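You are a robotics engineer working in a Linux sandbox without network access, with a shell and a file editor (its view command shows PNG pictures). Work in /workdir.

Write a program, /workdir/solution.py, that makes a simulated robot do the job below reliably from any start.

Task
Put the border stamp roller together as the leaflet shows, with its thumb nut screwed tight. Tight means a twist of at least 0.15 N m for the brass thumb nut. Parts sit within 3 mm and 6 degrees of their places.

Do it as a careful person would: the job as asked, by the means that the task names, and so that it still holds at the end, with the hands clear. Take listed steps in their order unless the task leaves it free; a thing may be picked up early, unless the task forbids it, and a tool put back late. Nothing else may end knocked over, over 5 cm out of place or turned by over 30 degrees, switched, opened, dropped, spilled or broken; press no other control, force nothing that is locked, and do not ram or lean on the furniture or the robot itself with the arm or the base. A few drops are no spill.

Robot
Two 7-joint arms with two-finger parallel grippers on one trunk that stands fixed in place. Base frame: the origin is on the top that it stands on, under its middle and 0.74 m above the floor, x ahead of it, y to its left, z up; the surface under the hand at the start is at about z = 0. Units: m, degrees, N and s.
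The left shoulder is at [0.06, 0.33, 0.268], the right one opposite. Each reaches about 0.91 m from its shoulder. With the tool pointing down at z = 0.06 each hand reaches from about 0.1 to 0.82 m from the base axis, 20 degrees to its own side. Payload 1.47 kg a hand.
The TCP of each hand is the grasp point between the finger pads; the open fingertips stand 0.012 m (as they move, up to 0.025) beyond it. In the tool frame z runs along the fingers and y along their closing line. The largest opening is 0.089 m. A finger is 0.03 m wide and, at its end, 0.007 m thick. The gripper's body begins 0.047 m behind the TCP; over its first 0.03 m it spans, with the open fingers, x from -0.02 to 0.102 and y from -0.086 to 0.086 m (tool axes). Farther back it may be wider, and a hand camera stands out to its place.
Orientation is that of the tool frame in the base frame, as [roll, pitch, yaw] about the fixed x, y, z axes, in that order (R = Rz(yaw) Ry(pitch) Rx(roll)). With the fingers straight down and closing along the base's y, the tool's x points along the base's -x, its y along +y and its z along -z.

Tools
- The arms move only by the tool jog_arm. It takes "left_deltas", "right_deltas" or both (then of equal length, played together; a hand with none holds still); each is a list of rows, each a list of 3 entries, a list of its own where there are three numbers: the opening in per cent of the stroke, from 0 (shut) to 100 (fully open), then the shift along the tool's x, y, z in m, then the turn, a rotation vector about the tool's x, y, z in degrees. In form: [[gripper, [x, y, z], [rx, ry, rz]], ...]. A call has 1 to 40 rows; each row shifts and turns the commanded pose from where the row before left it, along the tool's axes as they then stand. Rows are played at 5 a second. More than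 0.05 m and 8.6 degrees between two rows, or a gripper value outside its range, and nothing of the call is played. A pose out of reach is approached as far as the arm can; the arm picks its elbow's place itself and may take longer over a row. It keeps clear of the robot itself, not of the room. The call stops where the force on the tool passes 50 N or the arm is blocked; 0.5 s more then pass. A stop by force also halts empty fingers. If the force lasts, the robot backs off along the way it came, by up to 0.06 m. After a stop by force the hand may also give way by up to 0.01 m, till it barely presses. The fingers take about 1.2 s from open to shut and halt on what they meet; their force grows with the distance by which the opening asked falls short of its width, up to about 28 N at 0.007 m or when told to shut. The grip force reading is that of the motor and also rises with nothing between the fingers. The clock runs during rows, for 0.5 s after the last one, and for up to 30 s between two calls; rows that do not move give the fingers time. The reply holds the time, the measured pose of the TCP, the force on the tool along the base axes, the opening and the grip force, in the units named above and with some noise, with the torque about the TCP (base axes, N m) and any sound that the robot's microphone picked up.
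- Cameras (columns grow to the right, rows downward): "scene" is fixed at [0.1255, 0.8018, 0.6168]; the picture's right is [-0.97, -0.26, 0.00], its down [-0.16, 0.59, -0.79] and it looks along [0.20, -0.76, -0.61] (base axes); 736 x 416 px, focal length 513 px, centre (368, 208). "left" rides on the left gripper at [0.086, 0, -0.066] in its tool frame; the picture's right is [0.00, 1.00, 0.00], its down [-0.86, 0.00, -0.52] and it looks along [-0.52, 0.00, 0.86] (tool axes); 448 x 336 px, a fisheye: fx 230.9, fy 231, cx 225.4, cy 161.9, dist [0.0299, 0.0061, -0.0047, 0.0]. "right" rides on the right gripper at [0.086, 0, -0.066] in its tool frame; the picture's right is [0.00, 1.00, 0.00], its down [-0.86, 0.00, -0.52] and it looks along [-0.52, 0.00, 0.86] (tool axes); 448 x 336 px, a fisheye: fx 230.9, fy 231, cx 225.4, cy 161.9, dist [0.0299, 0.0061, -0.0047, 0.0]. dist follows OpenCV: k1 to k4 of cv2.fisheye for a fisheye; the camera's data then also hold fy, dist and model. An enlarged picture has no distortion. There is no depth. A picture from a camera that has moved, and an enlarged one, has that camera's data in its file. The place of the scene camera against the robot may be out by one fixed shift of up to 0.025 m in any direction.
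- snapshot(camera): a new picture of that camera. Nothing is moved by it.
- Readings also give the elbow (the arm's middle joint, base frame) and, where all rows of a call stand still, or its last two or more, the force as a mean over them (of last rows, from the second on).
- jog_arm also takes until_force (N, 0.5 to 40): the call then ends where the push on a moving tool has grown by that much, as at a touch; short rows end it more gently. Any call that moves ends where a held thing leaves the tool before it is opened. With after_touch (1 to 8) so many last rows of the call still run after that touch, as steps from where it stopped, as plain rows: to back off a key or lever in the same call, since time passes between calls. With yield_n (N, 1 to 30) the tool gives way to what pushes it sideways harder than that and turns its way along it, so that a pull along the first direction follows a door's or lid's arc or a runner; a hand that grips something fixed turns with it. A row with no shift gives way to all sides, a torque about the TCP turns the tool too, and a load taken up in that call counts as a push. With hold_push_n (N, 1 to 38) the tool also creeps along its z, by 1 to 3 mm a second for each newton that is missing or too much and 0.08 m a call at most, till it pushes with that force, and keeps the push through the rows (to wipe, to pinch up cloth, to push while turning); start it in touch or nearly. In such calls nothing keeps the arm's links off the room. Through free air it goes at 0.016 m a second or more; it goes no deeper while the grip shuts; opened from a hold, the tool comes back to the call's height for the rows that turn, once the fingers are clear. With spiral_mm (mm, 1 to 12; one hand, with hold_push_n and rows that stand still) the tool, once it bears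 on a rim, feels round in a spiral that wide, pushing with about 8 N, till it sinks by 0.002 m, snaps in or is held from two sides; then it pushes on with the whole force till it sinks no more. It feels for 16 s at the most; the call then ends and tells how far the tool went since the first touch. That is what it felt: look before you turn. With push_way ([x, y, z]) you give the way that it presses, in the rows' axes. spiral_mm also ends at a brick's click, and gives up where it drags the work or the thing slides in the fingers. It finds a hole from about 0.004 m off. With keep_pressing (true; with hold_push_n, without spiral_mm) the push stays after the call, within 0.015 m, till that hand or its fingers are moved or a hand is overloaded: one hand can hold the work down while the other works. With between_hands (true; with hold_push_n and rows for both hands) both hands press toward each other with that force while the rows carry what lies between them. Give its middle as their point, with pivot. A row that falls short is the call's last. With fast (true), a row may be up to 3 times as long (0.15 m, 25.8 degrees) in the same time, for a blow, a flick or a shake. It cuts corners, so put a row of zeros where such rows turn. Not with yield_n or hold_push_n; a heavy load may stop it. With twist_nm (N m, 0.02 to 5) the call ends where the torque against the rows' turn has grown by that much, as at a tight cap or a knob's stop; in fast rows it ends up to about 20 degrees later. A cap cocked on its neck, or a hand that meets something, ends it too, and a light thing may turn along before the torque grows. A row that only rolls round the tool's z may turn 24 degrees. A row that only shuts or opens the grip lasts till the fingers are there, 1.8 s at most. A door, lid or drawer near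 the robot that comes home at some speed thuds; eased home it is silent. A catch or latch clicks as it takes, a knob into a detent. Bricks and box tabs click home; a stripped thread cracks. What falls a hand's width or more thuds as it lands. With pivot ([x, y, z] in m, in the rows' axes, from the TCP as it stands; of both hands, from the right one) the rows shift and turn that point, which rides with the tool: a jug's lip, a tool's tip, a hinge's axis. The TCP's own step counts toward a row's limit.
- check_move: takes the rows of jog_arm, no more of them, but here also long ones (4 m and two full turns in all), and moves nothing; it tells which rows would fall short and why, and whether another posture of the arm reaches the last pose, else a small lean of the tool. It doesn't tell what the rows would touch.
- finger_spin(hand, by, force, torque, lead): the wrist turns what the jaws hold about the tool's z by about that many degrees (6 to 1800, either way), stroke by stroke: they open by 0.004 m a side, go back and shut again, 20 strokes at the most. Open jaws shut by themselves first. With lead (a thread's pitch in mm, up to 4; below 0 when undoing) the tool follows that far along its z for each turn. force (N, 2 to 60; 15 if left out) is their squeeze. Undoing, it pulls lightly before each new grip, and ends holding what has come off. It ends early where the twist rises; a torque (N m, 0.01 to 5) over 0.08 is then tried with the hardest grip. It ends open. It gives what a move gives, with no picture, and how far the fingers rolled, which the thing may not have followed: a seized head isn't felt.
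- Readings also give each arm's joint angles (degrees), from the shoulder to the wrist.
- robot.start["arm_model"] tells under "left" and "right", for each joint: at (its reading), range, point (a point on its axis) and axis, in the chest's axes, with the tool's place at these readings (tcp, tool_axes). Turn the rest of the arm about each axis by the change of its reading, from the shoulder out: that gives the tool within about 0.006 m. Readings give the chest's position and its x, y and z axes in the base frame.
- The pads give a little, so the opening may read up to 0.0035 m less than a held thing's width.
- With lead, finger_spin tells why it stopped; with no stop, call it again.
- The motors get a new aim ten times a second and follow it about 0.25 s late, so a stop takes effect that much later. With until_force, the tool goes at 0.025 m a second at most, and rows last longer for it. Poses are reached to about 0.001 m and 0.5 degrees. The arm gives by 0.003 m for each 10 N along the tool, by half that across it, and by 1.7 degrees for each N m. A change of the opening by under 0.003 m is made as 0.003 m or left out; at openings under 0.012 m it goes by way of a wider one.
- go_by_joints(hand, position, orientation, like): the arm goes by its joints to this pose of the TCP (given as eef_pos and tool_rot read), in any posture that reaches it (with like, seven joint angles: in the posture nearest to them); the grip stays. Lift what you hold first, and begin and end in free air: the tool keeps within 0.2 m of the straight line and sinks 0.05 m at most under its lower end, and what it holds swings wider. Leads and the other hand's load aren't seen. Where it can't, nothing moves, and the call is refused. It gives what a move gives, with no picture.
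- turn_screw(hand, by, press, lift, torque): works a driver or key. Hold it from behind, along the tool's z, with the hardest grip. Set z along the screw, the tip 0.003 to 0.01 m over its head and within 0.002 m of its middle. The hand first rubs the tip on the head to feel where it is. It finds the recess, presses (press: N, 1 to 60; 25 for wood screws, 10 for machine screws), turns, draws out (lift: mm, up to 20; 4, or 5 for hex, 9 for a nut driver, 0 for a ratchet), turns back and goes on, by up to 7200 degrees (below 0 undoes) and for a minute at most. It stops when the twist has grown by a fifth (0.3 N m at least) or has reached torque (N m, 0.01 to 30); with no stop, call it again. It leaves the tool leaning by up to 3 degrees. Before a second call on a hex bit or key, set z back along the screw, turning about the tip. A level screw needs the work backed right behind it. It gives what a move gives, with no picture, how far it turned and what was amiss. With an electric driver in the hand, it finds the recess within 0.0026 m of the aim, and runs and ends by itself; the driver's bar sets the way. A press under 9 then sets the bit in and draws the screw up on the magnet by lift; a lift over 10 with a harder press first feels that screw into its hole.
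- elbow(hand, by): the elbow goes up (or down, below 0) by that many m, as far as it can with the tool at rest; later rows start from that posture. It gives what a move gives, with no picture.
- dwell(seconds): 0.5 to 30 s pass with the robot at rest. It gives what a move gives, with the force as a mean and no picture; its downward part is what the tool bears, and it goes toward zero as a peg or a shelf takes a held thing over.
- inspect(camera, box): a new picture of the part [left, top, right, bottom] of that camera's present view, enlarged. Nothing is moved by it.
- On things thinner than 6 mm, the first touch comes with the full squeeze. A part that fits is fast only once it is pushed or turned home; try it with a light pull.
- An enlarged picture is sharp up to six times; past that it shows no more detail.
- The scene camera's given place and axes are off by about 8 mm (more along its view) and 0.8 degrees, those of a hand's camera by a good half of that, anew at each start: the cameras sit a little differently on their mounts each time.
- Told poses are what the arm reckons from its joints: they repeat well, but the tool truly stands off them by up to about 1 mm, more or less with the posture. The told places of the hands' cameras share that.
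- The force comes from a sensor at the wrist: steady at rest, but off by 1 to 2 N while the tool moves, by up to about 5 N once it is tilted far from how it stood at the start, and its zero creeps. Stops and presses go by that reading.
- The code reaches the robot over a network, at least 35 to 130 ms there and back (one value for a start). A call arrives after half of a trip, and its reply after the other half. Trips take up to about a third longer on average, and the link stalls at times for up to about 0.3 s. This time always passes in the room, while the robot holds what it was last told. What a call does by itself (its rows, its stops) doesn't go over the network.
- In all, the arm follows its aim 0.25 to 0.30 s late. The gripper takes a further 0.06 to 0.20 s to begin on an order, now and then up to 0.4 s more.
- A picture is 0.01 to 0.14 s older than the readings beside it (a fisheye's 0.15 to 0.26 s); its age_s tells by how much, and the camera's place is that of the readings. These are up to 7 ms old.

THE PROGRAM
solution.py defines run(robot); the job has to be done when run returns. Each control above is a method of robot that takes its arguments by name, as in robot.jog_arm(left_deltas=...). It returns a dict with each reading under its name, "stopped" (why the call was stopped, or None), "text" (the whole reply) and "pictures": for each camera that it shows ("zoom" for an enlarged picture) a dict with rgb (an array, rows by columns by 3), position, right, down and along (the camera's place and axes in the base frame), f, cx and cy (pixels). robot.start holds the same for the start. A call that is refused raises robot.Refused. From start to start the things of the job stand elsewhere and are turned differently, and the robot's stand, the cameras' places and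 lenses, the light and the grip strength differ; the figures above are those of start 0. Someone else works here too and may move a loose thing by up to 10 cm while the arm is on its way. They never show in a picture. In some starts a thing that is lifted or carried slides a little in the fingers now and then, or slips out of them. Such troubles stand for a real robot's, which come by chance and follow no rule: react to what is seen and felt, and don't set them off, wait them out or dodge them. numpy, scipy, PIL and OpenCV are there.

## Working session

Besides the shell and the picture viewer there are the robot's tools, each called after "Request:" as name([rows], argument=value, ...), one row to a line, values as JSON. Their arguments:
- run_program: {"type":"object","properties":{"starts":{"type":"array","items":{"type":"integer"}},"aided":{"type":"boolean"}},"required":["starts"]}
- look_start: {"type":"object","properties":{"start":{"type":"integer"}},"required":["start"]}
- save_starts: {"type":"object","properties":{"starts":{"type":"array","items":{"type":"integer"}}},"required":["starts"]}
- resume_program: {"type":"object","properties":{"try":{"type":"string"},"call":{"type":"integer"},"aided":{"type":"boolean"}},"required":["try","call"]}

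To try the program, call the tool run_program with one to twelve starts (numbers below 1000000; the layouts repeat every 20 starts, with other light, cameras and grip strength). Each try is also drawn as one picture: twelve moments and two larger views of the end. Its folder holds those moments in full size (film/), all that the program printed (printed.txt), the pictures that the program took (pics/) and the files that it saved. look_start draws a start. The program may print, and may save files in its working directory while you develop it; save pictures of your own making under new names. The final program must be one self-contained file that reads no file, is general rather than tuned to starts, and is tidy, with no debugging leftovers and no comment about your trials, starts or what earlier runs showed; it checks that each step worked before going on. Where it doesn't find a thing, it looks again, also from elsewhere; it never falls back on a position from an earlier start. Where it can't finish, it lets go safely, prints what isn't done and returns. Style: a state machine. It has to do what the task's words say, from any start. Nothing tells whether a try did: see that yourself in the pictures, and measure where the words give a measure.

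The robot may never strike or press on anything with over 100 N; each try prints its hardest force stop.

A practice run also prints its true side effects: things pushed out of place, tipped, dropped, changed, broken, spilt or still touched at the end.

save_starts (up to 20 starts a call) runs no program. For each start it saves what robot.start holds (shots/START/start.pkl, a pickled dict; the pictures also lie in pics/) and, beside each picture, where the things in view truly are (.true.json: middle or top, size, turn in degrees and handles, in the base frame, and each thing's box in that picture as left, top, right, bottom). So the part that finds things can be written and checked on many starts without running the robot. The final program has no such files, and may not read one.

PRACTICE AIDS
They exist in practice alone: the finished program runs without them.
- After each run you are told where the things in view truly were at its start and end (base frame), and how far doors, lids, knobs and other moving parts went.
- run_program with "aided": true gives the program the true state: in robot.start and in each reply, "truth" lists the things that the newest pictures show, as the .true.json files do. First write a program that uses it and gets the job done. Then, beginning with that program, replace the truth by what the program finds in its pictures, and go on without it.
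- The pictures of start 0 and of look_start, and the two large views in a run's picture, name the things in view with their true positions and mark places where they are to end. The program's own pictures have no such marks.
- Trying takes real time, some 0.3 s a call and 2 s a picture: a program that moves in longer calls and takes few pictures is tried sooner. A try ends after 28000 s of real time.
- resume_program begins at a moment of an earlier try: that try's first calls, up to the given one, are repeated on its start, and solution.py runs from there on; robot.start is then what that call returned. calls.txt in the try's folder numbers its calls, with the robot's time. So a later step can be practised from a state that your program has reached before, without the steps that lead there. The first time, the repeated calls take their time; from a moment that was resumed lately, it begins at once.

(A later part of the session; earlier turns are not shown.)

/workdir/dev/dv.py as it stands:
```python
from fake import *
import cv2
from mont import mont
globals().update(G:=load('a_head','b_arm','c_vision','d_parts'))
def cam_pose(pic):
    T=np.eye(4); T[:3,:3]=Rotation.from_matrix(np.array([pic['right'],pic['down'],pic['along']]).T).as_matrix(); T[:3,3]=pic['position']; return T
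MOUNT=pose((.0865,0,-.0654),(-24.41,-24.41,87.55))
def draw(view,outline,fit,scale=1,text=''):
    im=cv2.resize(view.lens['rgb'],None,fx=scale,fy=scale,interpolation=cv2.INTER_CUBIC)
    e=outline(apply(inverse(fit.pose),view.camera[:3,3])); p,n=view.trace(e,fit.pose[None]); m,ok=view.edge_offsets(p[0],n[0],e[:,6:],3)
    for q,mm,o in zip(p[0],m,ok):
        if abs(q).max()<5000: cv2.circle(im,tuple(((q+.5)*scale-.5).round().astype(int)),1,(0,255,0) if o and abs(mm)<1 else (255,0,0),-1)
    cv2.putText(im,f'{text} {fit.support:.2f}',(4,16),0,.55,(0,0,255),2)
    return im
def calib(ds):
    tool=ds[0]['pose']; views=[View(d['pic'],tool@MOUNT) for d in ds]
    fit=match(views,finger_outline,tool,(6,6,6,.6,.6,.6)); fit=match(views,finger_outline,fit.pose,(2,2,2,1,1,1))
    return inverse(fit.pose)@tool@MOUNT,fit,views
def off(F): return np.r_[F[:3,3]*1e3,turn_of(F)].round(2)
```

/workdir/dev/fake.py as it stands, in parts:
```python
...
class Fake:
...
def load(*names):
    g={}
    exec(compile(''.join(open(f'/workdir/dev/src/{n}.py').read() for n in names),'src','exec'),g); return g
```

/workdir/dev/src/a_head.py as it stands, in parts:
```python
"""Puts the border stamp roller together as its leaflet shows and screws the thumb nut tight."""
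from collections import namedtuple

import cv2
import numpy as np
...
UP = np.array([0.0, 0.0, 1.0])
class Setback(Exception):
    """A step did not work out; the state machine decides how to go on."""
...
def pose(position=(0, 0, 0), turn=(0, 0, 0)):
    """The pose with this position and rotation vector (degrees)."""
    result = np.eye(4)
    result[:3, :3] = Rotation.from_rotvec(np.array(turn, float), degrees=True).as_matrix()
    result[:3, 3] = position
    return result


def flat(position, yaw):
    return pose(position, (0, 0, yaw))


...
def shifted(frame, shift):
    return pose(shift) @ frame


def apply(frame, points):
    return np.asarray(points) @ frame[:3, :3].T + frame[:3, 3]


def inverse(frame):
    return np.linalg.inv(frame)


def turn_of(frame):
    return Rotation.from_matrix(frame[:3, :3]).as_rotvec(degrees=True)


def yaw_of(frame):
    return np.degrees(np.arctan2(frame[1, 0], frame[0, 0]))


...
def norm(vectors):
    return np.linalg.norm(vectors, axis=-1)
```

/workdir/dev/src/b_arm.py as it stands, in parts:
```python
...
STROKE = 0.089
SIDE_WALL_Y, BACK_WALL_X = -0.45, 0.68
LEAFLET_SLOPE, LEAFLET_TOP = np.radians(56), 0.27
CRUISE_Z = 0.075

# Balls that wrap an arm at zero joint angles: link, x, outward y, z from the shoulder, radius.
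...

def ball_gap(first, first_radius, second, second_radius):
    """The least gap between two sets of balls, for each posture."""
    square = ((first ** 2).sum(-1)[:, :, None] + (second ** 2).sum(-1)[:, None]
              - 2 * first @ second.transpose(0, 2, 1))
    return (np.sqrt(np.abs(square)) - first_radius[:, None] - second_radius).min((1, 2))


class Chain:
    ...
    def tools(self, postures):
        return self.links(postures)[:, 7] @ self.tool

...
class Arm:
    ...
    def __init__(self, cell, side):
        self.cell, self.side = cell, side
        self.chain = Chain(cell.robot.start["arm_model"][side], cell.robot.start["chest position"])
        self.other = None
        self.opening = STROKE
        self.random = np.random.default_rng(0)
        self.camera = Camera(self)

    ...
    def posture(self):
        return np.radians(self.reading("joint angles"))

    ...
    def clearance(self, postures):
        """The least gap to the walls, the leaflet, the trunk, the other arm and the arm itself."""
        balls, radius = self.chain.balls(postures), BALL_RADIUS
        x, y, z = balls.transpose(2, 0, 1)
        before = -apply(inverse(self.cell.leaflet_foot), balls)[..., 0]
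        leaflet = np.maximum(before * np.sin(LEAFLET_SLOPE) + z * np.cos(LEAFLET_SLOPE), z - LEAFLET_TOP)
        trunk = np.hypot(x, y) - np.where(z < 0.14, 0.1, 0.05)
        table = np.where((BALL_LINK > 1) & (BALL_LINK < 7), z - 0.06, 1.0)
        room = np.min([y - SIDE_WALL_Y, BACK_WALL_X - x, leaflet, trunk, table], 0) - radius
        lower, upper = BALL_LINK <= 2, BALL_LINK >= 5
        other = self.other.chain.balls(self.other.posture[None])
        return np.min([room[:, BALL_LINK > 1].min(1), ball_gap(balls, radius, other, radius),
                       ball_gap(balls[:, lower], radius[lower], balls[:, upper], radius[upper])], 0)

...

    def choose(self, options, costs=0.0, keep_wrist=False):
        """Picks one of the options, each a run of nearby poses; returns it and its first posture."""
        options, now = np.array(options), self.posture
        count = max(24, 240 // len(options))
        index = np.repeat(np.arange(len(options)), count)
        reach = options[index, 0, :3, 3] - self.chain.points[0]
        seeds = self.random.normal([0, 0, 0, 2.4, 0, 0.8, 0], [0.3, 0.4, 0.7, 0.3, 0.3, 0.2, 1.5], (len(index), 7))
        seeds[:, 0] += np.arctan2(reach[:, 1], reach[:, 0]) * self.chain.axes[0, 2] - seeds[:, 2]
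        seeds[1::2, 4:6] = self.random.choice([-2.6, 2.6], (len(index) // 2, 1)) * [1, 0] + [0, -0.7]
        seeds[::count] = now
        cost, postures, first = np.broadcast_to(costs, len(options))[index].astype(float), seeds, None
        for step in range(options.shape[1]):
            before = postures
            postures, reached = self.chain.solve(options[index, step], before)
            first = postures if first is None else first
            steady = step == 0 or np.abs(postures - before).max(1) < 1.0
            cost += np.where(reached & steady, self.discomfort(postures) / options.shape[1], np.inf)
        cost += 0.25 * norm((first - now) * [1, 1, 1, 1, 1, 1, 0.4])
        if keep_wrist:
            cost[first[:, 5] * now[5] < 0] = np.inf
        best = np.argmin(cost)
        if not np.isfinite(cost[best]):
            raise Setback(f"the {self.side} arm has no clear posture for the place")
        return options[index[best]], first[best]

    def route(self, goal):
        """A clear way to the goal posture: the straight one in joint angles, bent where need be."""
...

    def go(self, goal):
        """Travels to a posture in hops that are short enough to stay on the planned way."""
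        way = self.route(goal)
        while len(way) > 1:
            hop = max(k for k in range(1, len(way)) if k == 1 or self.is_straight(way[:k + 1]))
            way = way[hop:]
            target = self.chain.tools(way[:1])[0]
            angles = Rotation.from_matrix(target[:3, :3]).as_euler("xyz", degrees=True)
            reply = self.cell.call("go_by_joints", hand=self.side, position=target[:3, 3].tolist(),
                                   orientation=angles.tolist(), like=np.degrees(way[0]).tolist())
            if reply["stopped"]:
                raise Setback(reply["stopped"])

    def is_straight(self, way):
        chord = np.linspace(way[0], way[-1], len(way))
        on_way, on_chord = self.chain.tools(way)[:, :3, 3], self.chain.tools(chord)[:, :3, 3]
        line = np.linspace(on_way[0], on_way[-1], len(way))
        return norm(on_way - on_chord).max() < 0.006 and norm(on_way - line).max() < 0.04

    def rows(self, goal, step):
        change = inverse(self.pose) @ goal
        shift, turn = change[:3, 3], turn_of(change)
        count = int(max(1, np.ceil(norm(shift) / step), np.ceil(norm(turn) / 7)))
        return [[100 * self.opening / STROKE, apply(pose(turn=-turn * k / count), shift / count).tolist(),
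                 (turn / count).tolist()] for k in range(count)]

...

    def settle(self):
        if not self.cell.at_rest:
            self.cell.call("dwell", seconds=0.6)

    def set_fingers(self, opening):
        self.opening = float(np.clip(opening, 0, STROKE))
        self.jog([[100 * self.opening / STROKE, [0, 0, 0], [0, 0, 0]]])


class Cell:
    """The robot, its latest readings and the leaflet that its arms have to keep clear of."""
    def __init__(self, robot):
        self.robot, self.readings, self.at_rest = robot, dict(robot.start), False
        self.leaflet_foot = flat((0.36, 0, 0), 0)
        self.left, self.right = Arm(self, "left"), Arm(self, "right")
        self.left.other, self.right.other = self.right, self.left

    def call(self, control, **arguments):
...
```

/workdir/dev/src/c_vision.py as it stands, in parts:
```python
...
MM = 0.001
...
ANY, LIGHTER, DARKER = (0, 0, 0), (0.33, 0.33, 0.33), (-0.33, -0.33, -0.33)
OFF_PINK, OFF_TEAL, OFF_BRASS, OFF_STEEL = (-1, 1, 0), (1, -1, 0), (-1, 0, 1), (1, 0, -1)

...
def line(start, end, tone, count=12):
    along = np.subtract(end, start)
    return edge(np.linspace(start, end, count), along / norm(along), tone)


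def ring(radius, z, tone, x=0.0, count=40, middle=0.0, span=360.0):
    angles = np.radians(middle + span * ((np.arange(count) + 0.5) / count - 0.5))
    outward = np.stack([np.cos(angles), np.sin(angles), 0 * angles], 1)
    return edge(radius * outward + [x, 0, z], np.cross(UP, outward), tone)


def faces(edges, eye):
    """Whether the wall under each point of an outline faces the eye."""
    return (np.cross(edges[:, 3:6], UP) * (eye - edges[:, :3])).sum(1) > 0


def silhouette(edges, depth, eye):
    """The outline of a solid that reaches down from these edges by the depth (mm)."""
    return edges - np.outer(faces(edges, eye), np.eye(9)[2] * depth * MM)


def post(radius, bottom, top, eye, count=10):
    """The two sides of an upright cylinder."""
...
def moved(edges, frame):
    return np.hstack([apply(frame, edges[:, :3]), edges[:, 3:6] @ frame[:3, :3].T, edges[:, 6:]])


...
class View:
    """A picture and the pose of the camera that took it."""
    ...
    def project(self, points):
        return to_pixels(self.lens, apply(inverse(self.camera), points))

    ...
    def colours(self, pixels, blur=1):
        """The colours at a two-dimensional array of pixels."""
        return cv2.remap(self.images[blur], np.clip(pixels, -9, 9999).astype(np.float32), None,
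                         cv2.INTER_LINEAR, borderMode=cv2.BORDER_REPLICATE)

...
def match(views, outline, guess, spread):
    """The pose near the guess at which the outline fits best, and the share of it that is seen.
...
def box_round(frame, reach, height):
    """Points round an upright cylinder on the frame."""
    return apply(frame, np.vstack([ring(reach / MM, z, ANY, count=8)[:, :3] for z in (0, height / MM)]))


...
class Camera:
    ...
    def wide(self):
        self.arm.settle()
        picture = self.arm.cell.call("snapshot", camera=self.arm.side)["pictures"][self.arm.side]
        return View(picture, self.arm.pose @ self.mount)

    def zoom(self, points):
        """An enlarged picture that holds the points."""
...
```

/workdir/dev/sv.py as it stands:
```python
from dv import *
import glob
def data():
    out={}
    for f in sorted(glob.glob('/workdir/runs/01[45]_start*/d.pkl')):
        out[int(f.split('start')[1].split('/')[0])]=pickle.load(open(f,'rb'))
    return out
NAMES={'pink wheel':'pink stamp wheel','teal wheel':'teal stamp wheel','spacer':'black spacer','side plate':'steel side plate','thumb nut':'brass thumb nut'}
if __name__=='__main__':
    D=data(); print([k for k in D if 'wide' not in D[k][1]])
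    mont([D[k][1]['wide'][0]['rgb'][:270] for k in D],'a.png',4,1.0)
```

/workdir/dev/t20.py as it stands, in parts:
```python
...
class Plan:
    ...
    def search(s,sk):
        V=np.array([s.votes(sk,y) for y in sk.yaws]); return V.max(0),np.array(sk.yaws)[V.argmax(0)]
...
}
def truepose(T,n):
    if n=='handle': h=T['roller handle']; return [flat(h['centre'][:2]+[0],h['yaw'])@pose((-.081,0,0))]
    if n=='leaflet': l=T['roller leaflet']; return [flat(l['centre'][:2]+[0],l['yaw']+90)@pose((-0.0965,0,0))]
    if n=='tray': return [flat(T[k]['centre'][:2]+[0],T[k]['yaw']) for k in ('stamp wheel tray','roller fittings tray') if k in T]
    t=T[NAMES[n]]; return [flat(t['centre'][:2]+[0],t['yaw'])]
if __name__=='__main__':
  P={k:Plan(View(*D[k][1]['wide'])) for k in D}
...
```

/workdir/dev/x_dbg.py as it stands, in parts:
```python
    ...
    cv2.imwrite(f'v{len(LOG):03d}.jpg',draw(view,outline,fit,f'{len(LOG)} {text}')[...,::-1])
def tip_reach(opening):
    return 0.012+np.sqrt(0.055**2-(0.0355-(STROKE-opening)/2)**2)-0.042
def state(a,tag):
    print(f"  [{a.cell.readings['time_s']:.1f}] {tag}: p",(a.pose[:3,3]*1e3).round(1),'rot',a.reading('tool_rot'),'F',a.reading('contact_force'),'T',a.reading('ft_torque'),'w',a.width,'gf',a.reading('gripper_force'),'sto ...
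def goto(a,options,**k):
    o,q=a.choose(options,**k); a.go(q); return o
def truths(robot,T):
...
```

```bash
cd /workdir/dev/src; python3 - <<'EOF'
import re
s=open('a_head.py').read()
s=s.replace("from collections import namedtuple\n","from collections import namedtuple\nfrom enum import Enum, auto\n")
open('a_head.py','w').write(s)

s=open('b_arm.py').read()
s=s.replace('''LEAFLET_SLOPE, LEAFLET_TOP = np.radians(56), 0.27
CRUISE_Z = 0.075
''','''LEAFLET_SLOPE, LEAFLET_TOP, LEAFLET_HALF_WIDTH = np.radians(56), 0.27, 0.21
CRUISE_Z = 0.088
''')
s=s.replace('''def ball_gap(''','''def tip_reach(opening):
    """How far the fingertips, which swing on links, stand beyond the TCP."""
    return np.sqrt(0.055 ** 2 - (0.0355 - (STROKE - opening) / 2) ** 2) - 0.03


def ball_gap(''')
s=s.replace('''        self.opening = STROKE
        self.random''','''        self.opening, self.aim = STROKE, self.pose
        self.random''')
s=s.replace('''        before = -apply(inverse(self.cell.leaflet_foot), balls)[..., 0]
        leaflet = np.maximum(before * np.sin(LEAFLET_SLOPE) + z * np.cos(LEAFLET_SLOPE), z - LEAFLET_TOP)
''','''        beyond, aside, _ = apply(inverse(self.cell.leaflet_foot), balls).transpose(2, 0, 1)
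        leaflet = np.max([z * np.cos(LEAFLET_SLOPE) - beyond * np.sin(LEAFLET_SLOPE), z - LEAFLET_TOP,
                          np.abs(aside) - LEAFLET_HALF_WIDTH], 0)
''')
s=s.replace('''    def choose(self, options, costs=0.0, keep_wrist=False):
        """Picks one of the options, each a run of nearby poses; returns it and its first posture."""''',
'''    def choose(self, options, costs):
        """Picks one of the options, each a run of nearby poses; returns its index and first posture."""''')
s=s.replace('''        cost += 0.25 * norm((first - now) * [1, 1, 1, 1, 1, 1, 0.4])
        if keep_wrist:
            cost[first[:, 5] * now[5] < 0] = np.inf
''','''        cost += 0.25 * norm((first - now) * [1, 1, 1, 1, 1, 1, 0.4]) + 2 * (first[:, 5] * now[5] < 0)
''')
s=s.replace("return options[index[best]], first[best]","return index[best], first[best]")
a=s.index('    def go(self, goal):'); b=s.index('    def is_straight')
s=s[:a]+'''    def visit(self, options, costs=0.0):
        """Travels to the start of the best option, in hops that stay on the planned way."""
        choice, goal = self.choose(options, costs)
        way = self.route(goal)
        while len(way) > 1:
            hop = max(k for k in range(1, len(way)) if k == 1 or self.is_straight(way[:k + 1]))
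            way = way[hop:]
            self.aim = self.chain.tools(way[:1])[0]
            angles = Rotation.from_matrix(self.aim[:3, :3]).as_euler("xyz", degrees=True)
            reply = self.cell.call("go_by_joints", hand=self.side, position=self.aim[:3, 3].tolist(),
                                   orientation=angles.tolist(), like=np.degrees(way[0]).tolist())
            if reply["stopped"]:
                raise Setback(reply["stopped"])
        return choice

'''+s[b:]
a=s.index('    def rows(self'); b=s.index('    def settle')
s=s[:a]+'''    def is_at(self, goal, distance=0.003, angle=2.0):
        miss = inverse(self.pose) @ goal
        return norm(miss[:3, 3]) < distance and norm(turn_of(miss)) < angle

    def jog(self, steps, **options):
        """Plays steps of shift and turn; returns why they were stopped, if they were."""
        rows = [[100 * self.opening / STROKE, list(map(float, shift)), list(map(float, turn))]
                for shift, turn in steps]
        return self.cell.call("jog_arm", **{f"{self.side}_deltas": rows}, **options)["stopped"]

    def approach(self, goal, step, **options):
        """Moves in a straight line, reckoned from the last aim, on which the rows build."""
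        change = inverse(self.aim if self.is_at(self.aim, 0.002, 1.0) else self.pose) @ goal
        shift, turn = change[:3, 3], turn_of(change)
        count = int(np.clip(np.ceil(max(norm(shift) / step, norm(turn) / 7)), 1, 40))
        stopped = self.jog([(apply(pose(turn=-turn * k / count), shift / count), turn / count)
                            for k in range(count)], **options)
        self.aim = self.pose if stopped else goal
        return stopped

    def move(self, goal, step=0.025, **options):
        """A move that has to arrive."""
        stopped = self.approach(goal, step, **options)
        if stopped or not self.is_at(goal, 0.006, 3.0):
            raise Setback(f"the {self.side} hand did not arrive: {stopped or 'out of reach'}")

    def rise(self, height=CRUISE_Z):
        if self.pose[2, 3] < height - 0.002:
            self.move(shifted(self.pose, UP * (height - self.pose[2, 3])), 0.008)

'''+s[b:]
s=s.replace('''        self.jog([[100 * self.opening / STROKE, [0, 0, 0], [0, 0, 0]]])
''','''        self.jog([((0, 0, 0), (0, 0, 0))])

    def holds(self, width):
        return self.opening == 0 and abs(self.width - width) < 0.004
''')
s=s.replace("flat((0.36, 0, 0), 0)","flat((0.36, 0.08, 0), 0)")
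open('b_arm.py','w').write(s)

s=open('c_vision.py').read()
s=s.replace('''OFF_PINK, OFF_TEAL, OFF_BRASS, OFF_STEEL = (-1, 1, 0), (1, -1, 0), (-1, 0, 1), (1, 0, -1)''',
'''OFF_PINK, OFF_TEAL, OFF_YELLOW, OFF_GREY = (-1, 1, 0), (1, -1, 0), (-1, 0, 1), (1, 0, -1)''')
s=s.replace('''def faces(edges''','''def oblong(start, end, half_width, z, tone, counts):
    """The sides of a rectangle along x, without its corners."""
    half = np.vstack([line((3 - (end - start) / 2, -half_width, z), ((end - start) / 2 - 3, -half_width, z), tone, counts[0]),
                      line(((end - start) / 2, 3 - half_width, z), ((end - start) / 2, half_width - 3, z), tone, counts[1])])
    return moved(np.vstack([half, moved(half, flat((0, 0, 0), 180))]), pose(((start + end) / 2 * MM, 0, 0)))


def faces(edges''')
open('c_vision.py','w').write(s)
EOF
cat > d_parts.py <<'EOF'


# ---------------------------------------------------------------- the roller's parts
# A part's frame lies in the middle of its underside. The handle's lies under the axle, with x
# toward the grip. Outlines serve for measuring, sketches for the rough search.

STUD_TOP, PIN_X, BLOCK_TOP, BLOCK_WIDTH, GRIP_WIDTH = 0.049, 0.052, 0.033, 0.0214, 0.026
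NUT_HOME, THREAD_PITCH_MM = 0.037, 1.0


def wheel_outline(height, tone):
    return lambda eye: np.vstack([ring(22.42, height - 0.65, tone, count=80),
                                  ring(5.24, height, ANY, count=24)])


def spacer_outline(eye):
    return np.vstack([silhouette(ring(10.9, 5.4, LIGHTER, count=60), 4.7, eye), ring(5.27, 6, ANY, count=30)])


def nut_outline(eye):
    rim = ring(11.64, 13.2, OFF_YELLOW, count=48)
    flanks = rim.copy()
    flanks[:, 3:6] += 0.45 * np.cross(rim[:, 3:6], UP) * np.tile([[-1], [1]], (24, 1))
    flanks[:, 2] = silhouette(rim, 8.5, eye)[:, 2]
    return np.vstack([flanks, ring(3.36, 14, ANY, count=28)])


def plate_outline(eye):
    half = np.vstack([line((-32, -11.05, 4), (32, -11.05, 4), ANY, 24),
                      line((39.05, -5, 4), (39.05, 5, 4), ANY, 8), ring(3.14, 4, ANY, x=26, count=24)])
    return np.vstack([half, moved(half, flat((0, 0, 0), 180))])


Sketch = namedtuple("Sketch", "edges contrast yaws")
Part = namedtuple("Part", "name outline sketch width length height seat tip")

# The seat is where a part comes to rest on the handle (the nut: on the start of the thread); the
# tip is the height of the fingertips over its underside.
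PINK = Part("pink wheel", wheel_outline(12, OFF_PINK), Sketch(ring(22, 12, OFF_PINK, count=16), 0.2, [0]),
            0.052, 0.052, 0.012, pose((0, 0, 0.004)), 0.002)
SPACER = Part("spacer", spacer_outline, Sketch(ring(11, 6, LIGHTER, count=12), 0.3, [0]),
              0.022, 0.022, 0.006, pose((0, 0, 0.016)), -0.0005)
TEAL = Part("teal wheel", wheel_outline(10, OFF_TEAL), Sketch(ring(22, 10, OFF_TEAL, count=16), 0.2, [0]),
            0.052, 0.052, 0.010, pose((0, 0, 0.022)), 0.002)
PLATE = Part("side plate", plate_outline,
             Sketch(np.vstack([oblong(-39, 39, 11, 4, OFF_GREY, (8, 3)),
                               *(ring(3, 4, np.divide(LIGHTER, 4), x=x, count=6) for x in (-26, 26))]),
                    0.02, range(0, 180, 6)),
             0.022, 0.078, 0.004, pose((PIN_X / 2, 0, BLOCK_TOP)), -0.001)
NUT = Part("thumb nut", nut_outline, Sketch(ring(12, 12, OFF_YELLOW, count=12), 0.3, [0]),
           0.024, 0.024, 0.014, pose((0, 0, 0.043)), 0.003)
PARTS = (PINK, SPACER, TEAL, PLATE, NUT)

HANDLE_SKETCH = Sketch(np.vstack([oblong(38, 66, 11, 30, OFF_GREY, (3, 3)),
                                  line((80, -13, 14), (165, -13, 14), OFF_YELLOW, 6),
                                  line((165, 13, 14), (80, 13, 14), OFF_YELLOW, 6),
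                                  ring(13, 14, OFF_YELLOW, x=165, count=3, span=150)]), 0.05, range(0, 360, 4))
TRAY_SKETCH = Sketch(oblong(-84, 84, 94, 10, OFF_GREY, (8, 8)), 0.15, range(0, 180, 3))
LEAFLET_SKETCH = Sketch(np.vstack([line((0, 205, 3), (0, -205, 3), OFF_GREY, 24),
                                   line((10, -210, 18), (30, -210, 48), OFF_GREY, 3),
                                   line((30, 210, 48), (10, 210, 18), OFF_GREY, 3)]), 0.15, np.arange(-36, 36, 1.5))


def roller_outline(fitted):
    """The outline of the handle with so many parts on it."""
    def outline(eye):
        edges = [ring(2.87, 40, DARKER, x=51.95, count=20)]
        if fitted == 0:
            edges += [ring(16, 4, OFF_GREY, middle=180, span=180), line((1, -16, 4), (34, -13.5, 4), OFF_GREY),
                      line((34, 13.5, 4), (1, 16, 4), OFF_GREY)]
        else:
            top = PARTS[min(fitted, 4) - 1]
            edges.append(moved(top.outline(apply(inverse(top.seat), eye)), top.seat))
        if fitted < 4:
            block = oblong(38.3, 65.6, 10.7, 32.1, LIGHTER, (12, 12))
            edges.append(block[~faces(block, eye)])
        else:
            edges.append(ring(22.42, 31.35, OFF_TEAL, middle=180, span=280))
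        if fitted < 5:
            return np.vstack([*edges, ring(2.0, 49, ANY, count=16), post(2.9, 39, 46, eye)])
        edges = np.vstack(edges)
        return edges[norm(edges[:, :2]) > 0.018]
    return outline
EOF
cat > e_bench.py <<'EOF'


# ---------------------------------------------------------------- the rough search of the table

class Plan:
    """The table as seen from above, made from a wide picture."""

    CELL, BORDER = 0.002, 112

    def __init__(self, view):
        self.view, self.layers = view, {}
        self.ground = np.indices((510, 760)).transpose(1, 2, 0) * self.CELL + [-0.19, -0.67]
        inner = self.ground[self.BORDER:-self.BORDER, self.BORDER:-self.BORDER]
        self.places = np.dstack([inner, 0 * inner[..., 0]])
        self.open = view.holds(view.project(self.places))

    def layer(self, z, tone):
        """The log colours on a level, weighed by a tone, so that shadows and colour casts drop out."""
        if (z, *tone) not in self.layers:
            points = np.dstack([self.ground, np.full(self.ground.shape[:2], z)])
            self.layers[z, *tone] = np.log(self.view.colours(self.view.project(points)) + 10) @ np.float32(tone)
        return self.layers[z, *tone]

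    def votes(self, edges, contrast):
        """For each place, how well the edges agree with the picture there (at most 1)."""
        total, (rows, columns) = 0, self.open.shape
        for edge_row in edges:
            layer = self.layer(round(edge_row[2], 3), edge_row[6:])
            across = 0.003 * np.cross(edge_row[3:6], UP)[:2]
            outer, inner = (layer[i:i + rows, j:j + columns] for i, j in
                            np.round((edge_row[:2] + [across, -across]) / self.CELL).astype(int) + self.BORDER)
            total = total + (outer - inner) / (np.abs(outer - inner) + contrast)
        return total / len(edges)

    def candidates(self, sketch, z=0.0, apart=0.025):
        """The poses at which the sketch fits the open part of the table, best first."""
        votes = np.array([self.votes(moved(sketch.edges, flat(UP * z, yaw)), sketch.contrast)
                          for yaw in sketch.yaws])
        score = np.where(self.open, votes.max(0), 0)
        while score.max() > 0.33:
            cell = np.unravel_index(score.argmax(), score.shape)
            yield flat(self.places[cell] + UP * z, sketch.yaws[votes[:, *cell].argmax()])
            score[norm(self.places - self.places[cell]) < apart] = 0

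    def close(self, frame, start, end, half_width):
        """Leaves a rectangle out of further searches."""
        self.open &= gap_to_oblong(self.places, frame, start, end, half_width) > 0


def gap_to_oblong(points, frame, start, end, half_width):
    """How far the points lie outside a rectangle along the frame's x."""
    local = apply(inverse(frame), points)
    return np.maximum(np.abs(local[..., 0] - (start + end) / 2) - (end - start) / 2,
                      np.abs(local[..., 1]) - half_width)


class Bench:
    """What lies where on the table, and the room that this leaves."""

    SEEN = 0.5

    def __init__(self, cell):
        self.cell, self.camera = cell, cell.left.camera
        self.trays, self.handle, self.loose, self.fitted = [], None, {}, 0

    def sight_roller(self, guess, doubt):
        """The fit of the roller within the doubt (mm) of the guess."""
        guess = flat(guess[:3, 3] * [1, 1, 0] + UP * 0.0005, yaw_of(guess))
        view = self.camera.zoom(box_round(guess @ pose((0.022, 0, 0)), 0.048 + doubt * MM, STUD_TOP))
        return match([view], roller_outline(self.fitted), guess, (doubt, doubt, 1, 0.1, 0.1, 5))

    def sight_part(self, part, guess, spread):
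        """The fit of a part within the spread (mm along x, y, z, degrees about x, y) of the guess."""
        view = self.camera.zoom(box_round(guess, part.length / 2 + (max(spread[:2]) + 2) * MM, part.height))
        return match([view], part.outline, guess, (*spread, 9 if part is PLATE or part is NUT else 0.1))

    def first_seen(self, fits):
        return next((fit.pose for fit in islice(fits, 4) if fit.support > self.SEEN), None)

    def survey(self, parts):
        """Looks for the leaflet, the trays, the roller and these parts; says if the roller was found."""
        plan = Plan(self.camera.wide())
        self.cell.leaflet_foot = next(plan.candidates(LEAFLET_SKETCH), self.cell.leaflet_foot)
        plan.close(self.cell.leaflet_foot, -0.006, 1, LEAFLET_HALF_WIDTH + 0.02)
        for arm in (self.cell.left, self.cell.right):
            plan.close(pose(arm.chain.points[0]), -1, 0.07, 0.07)
        self.trays = list(islice(plan.candidates(TRAY_SKETCH, apart=0.17), 2))
        self.handle = self.first_seen(self.sight_roller(guess, 9) for guess in plan.candidates(HANDLE_SKETCH))
        if self.handle is None:
            return False
        plan.close(self.handle, 0.038, 0.18, 0.014)
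        self.loose = {}
        for part in parts:
            place = self.first_seen(self.sight_part(part, guess, (9, 9, 9, 0.3, 0.3))
                                    for guess in plan.candidates(part.sketch, 0.008))
            if place is not None:
                self.loose[part.name] = place
                plan.close(place, -part.length / 2, part.length / 2, part.width / 2)
        return True

    def obstacles(self, but=None):
        """Points on the tray rims and round the loose parts."""
        edges = [moved(oblong(-87, 87, 97, 0, ANY, (36, 40)), tray) for tray in self.trays]
        for part in PARTS:
            if part is not but and part.name in self.loose:
                shape = oblong(-39, 39, 11, 0, ANY, (16, 4)) if part is PLATE else ring(part.width / 2 / MM, 0, ANY)
                edges.append(moved(shape, self.loose[part.name]))
        return np.vstack([np.ones((1, 9)), *edges])[:, :3]

    def finger_room(self, part, place, headings, opening):
        """For each heading, the gap between the opened fingers round the part and other things."""
        points = self.obstacles(but=part)
        if not self.is_on_axle(part, place):
            points = np.vstack([points, apply(self.handle, oblong(-26, 178, 16, 0, ANY, (40, 6))[:, :3])])
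        return np.array([gap_to_oblong(points, flat(place[:3, 3], heading), -0.015, 0.015, opening / 2 + 0.01).min()
                         for heading in headings])

    def is_on_axle(self, part, place):
        return norm((place - self.handle @ part.seat)[:2, 3]) < 0.012

    def work_room(self, handle, points):
        """The least margin that a place of the handle leaves for both arms' work."""
        axle, yaw = handle[:3, 3], yaw_of(handle)
        before = -apply(inverse(self.cell.leaflet_foot) @ handle, [(0, 0, 0), (0.26, 0, 0)])[:, 0]
        return min(gap_to_oblong(points, handle, -0.03, 0.185, 0.042).min(), before[0] - 0.1, before[1] - 0.01,
                   axle[0] - 0.22, axle[1] - 0.04, norm((axle - self.cell.left.chain.points[0])[:2]) - 0.21,
                   (yaw + 85) * MM, (-10 - yaw) * MM)

    def best_workplace(self):
        points = self.obstacles()
        places = [flat((x, y, 0), yaw) for x in np.arange(0.23, 0.38, 0.01) for y in np.arange(0.05, 0.25, 0.01)
                  for yaw in range(-80, -10, 5)]
        return max(places, key=lambda place: self.work_room(place, points))
EOF
sed -i 's/^from enum import Enum, auto$/from enum import Enum, auto\nfrom itertools import islice/' a_head.py
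python3 --version
cd ..; cat > t25.py <<'EOF'
from sv import *
globals().update(load('a_head','b_arm','c_vision','d_parts','e_bench'))
from t20 import truepose
D=data()
for k in D:
    T=D[k][0]; c=Cell(Fake(k-20)); b=Bench(c); t0=time.time(); plan=Plan(View(*D[k][1]['wide']))
    c.leaflet_foot=next(plan.candidates(LEAFLET_SKETCH)); plan.close(c.leaflet_foot,-0.006,1,.23)
    for arm in (c.left,c.right): plan.close(pose(arm.chain.points[0]),-1,.07,.07)
    b.trays=list(islice(plan.candidates(TRAY_SKETCH,apart=.17),2))
    rank=lambda cands,n: next((i for i,g in enumerate(islice(cands,8)) if norm((g-truepose(T,n)[0])[:2,3])<.02),-1)
    out=[len(b.trays),rank(plan.candidates(HANDLE_SKETCH),'handle')]; H=truepose(T,'handle')[0]; plan.close(H,.038,.18,.014)
    for p in PARTS:
        out.append(rank(plan.candidates(p.sketch,.008),p.name)); b.loose[p.name]=truepose(T,p.name)[0]
        if p is not PINK: plan.close(b.loose[p.name],-p.length/2,p.length/2,p.width/2)
    t1=time.time(); W=b.best_workplace(); pts=b.obstacles()
    print(k,out,'foot',c.leaflet_foot[:2,3],'now',round(b.work_room(H,pts),3),'best',W[:2,3],round(yaw_of(W)),round(b.work_room(W,pts),3),round(t1-t0,1),round(time.time()-t1,1))
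EOF
python3 t25.py
```

```text
Python 3.13.15Traceback (most recent call last):
  File "/workdir/dev/t25.py", line 3, in <module>
    from t20 import truepose
  File "/workdir/dev/t20.py", line 33, in <module>
    'thumb nut':Sketch(ring(12,18,OFF_BRASS,count=12),.3,[0]),
                                  ^^^^^^^^^
NameError: name 'OFF_BRASS' is not defined
```

```bash
cd /workdir/dev; python3 - <<'EOF'
s=open('src/e_bench.py').read()
s=s.replace('''        score = np.where(self.open, votes.max(0), 0)
''','''        score, best_yaw = np.where(self.open, votes.max(0), 0), votes.argmax(0)
''').replace("sketch.yaws[votes[:, *cell].argmax()]","sketch.yaws[best_yaw[cell]]")
s=s.replace('''        if (z, *tone) not in self.layers:
''','''        key = (z, *tone)
        if key not in self.layers:
''').replace("self.layers[z, *tone]","self.layers[key]")
open('src/e_bench.py','w').write(s)
s=open('t20.py').read()
a=s.index('def truepose'); b=s.index("if __name__")
open('sv.py','a').write(s[a:b])
EOF
sed -i '/from t20 import/d' t25.py; python3 t25.py
```

```text
20 [2, 0, 0, 0, 0, 0, 0] foot [0.502 0.052] now -0.02 best [0.26 0.18] -40 0.03 1.7 0.1
21 [2, 0, 0, 0, 0, 1, 0] foot [0.488 0.172] now -0.037 best [0.25 0.22] -40 0.008 1.8 0.2
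22 [2, 0, 0, 0, 0, 1, 0] foot [0.394 0.038] now -0.081 best [0.24 0.13] -65 0.016 2.0 0.2
23 [2, 0, 0, 0, 0, 1, 0] foot [0.38  0.072] now -0.087 best [0.24 0.19] -65 0.018 2.1 0.2
24 [2, 0, 0, 0, 0, 1, 0] foot [0.506 0.096] now 0.03 best [0.27 0.19] -45 0.035 2.1 0.2
25 [2, 0, 0, 0, 0, 1, 0] foot [ 0.422 -0.06 ] now -0.036 best [0.25 0.09] -60 0.025 2.0 0.2
26 [2, 0, 0, 0, 0, 1, 0] foot [0.506 0.156] now -0.068 best [0.26 0.2 ] -40 0.029 2.1 0.2
27 [2, 0, 0, 0, 0, 1, 0] foot [0.452 0.108] now -0.065 best [0.26 0.13] -55 0.028 2.0 0.2
28 [2, 0, 0, 0, 0, 0, 0] foot [0.5   0.148] now -0.032 best [0.26 0.13] -45 0.035 2.0 0.2
29 [2, 0, 0, 0, 0, 1, 0] foot [0.512 0.162] now -0.043 best [0.28 0.22] -45 0.035 2.1 0.2
30 [2, 0, 0, 0, 0, 1, 0] foot [0.458 0.074] now -0.025 best [0.23 0.14] -45 0.01 2.1 0.2
31 [2, 0, 0, 0, 0, 1, 0] foot [0.404 0.142] now -0.082 best [0.26 0.2 ] -65 0.016 2.0 0.2
32 [2, 0, 0, 0, 0, 1, 0] foot [0.4   0.066] now -0.11 best [0.25 0.19] -65 0.02 2.1 0.2
33 [2, 0, 0, 0, 0, 1, 0] foot [0.45  0.062] now -0.099 best [0.25 0.16] -50 0.023 2.1 0.2
34 [2, 0, 0, 0, 0, 1, 0] foot [0.506 0.152] now -0.01 best [0.27 0.17] -40 0.028 2.0 0.2
35 [2, 0, 0, 0, 0, 0, 0] foot [0.472 0.082] now -0.043 best [0.33 0.14] -65 0.02 2.0 0.2
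36 [2, 0, 0, 0, 0, 0, 0] foot [0.472 0.034] now -0.055 best [0.26 0.12] -50 0.034 2.0 0.1
37 [2, 0, 0, 0, 0, 1, 0] foot [0.432 0.03 ] now 0.01 best [0.25 0.19] -60 0.023 2.0 0.2
38 [2, 0, 0, 0, 0, 1, 0] foot [0.51  0.118] now -0.06 best [0.31 0.15] -50 0.025 2.1 0.2
39 [2, 0, 0, 0, 0, 1, 0] foot [0.5   0.078] now -0.026 best [0.25 0.18] -40 0.03 2.0 0.2
```

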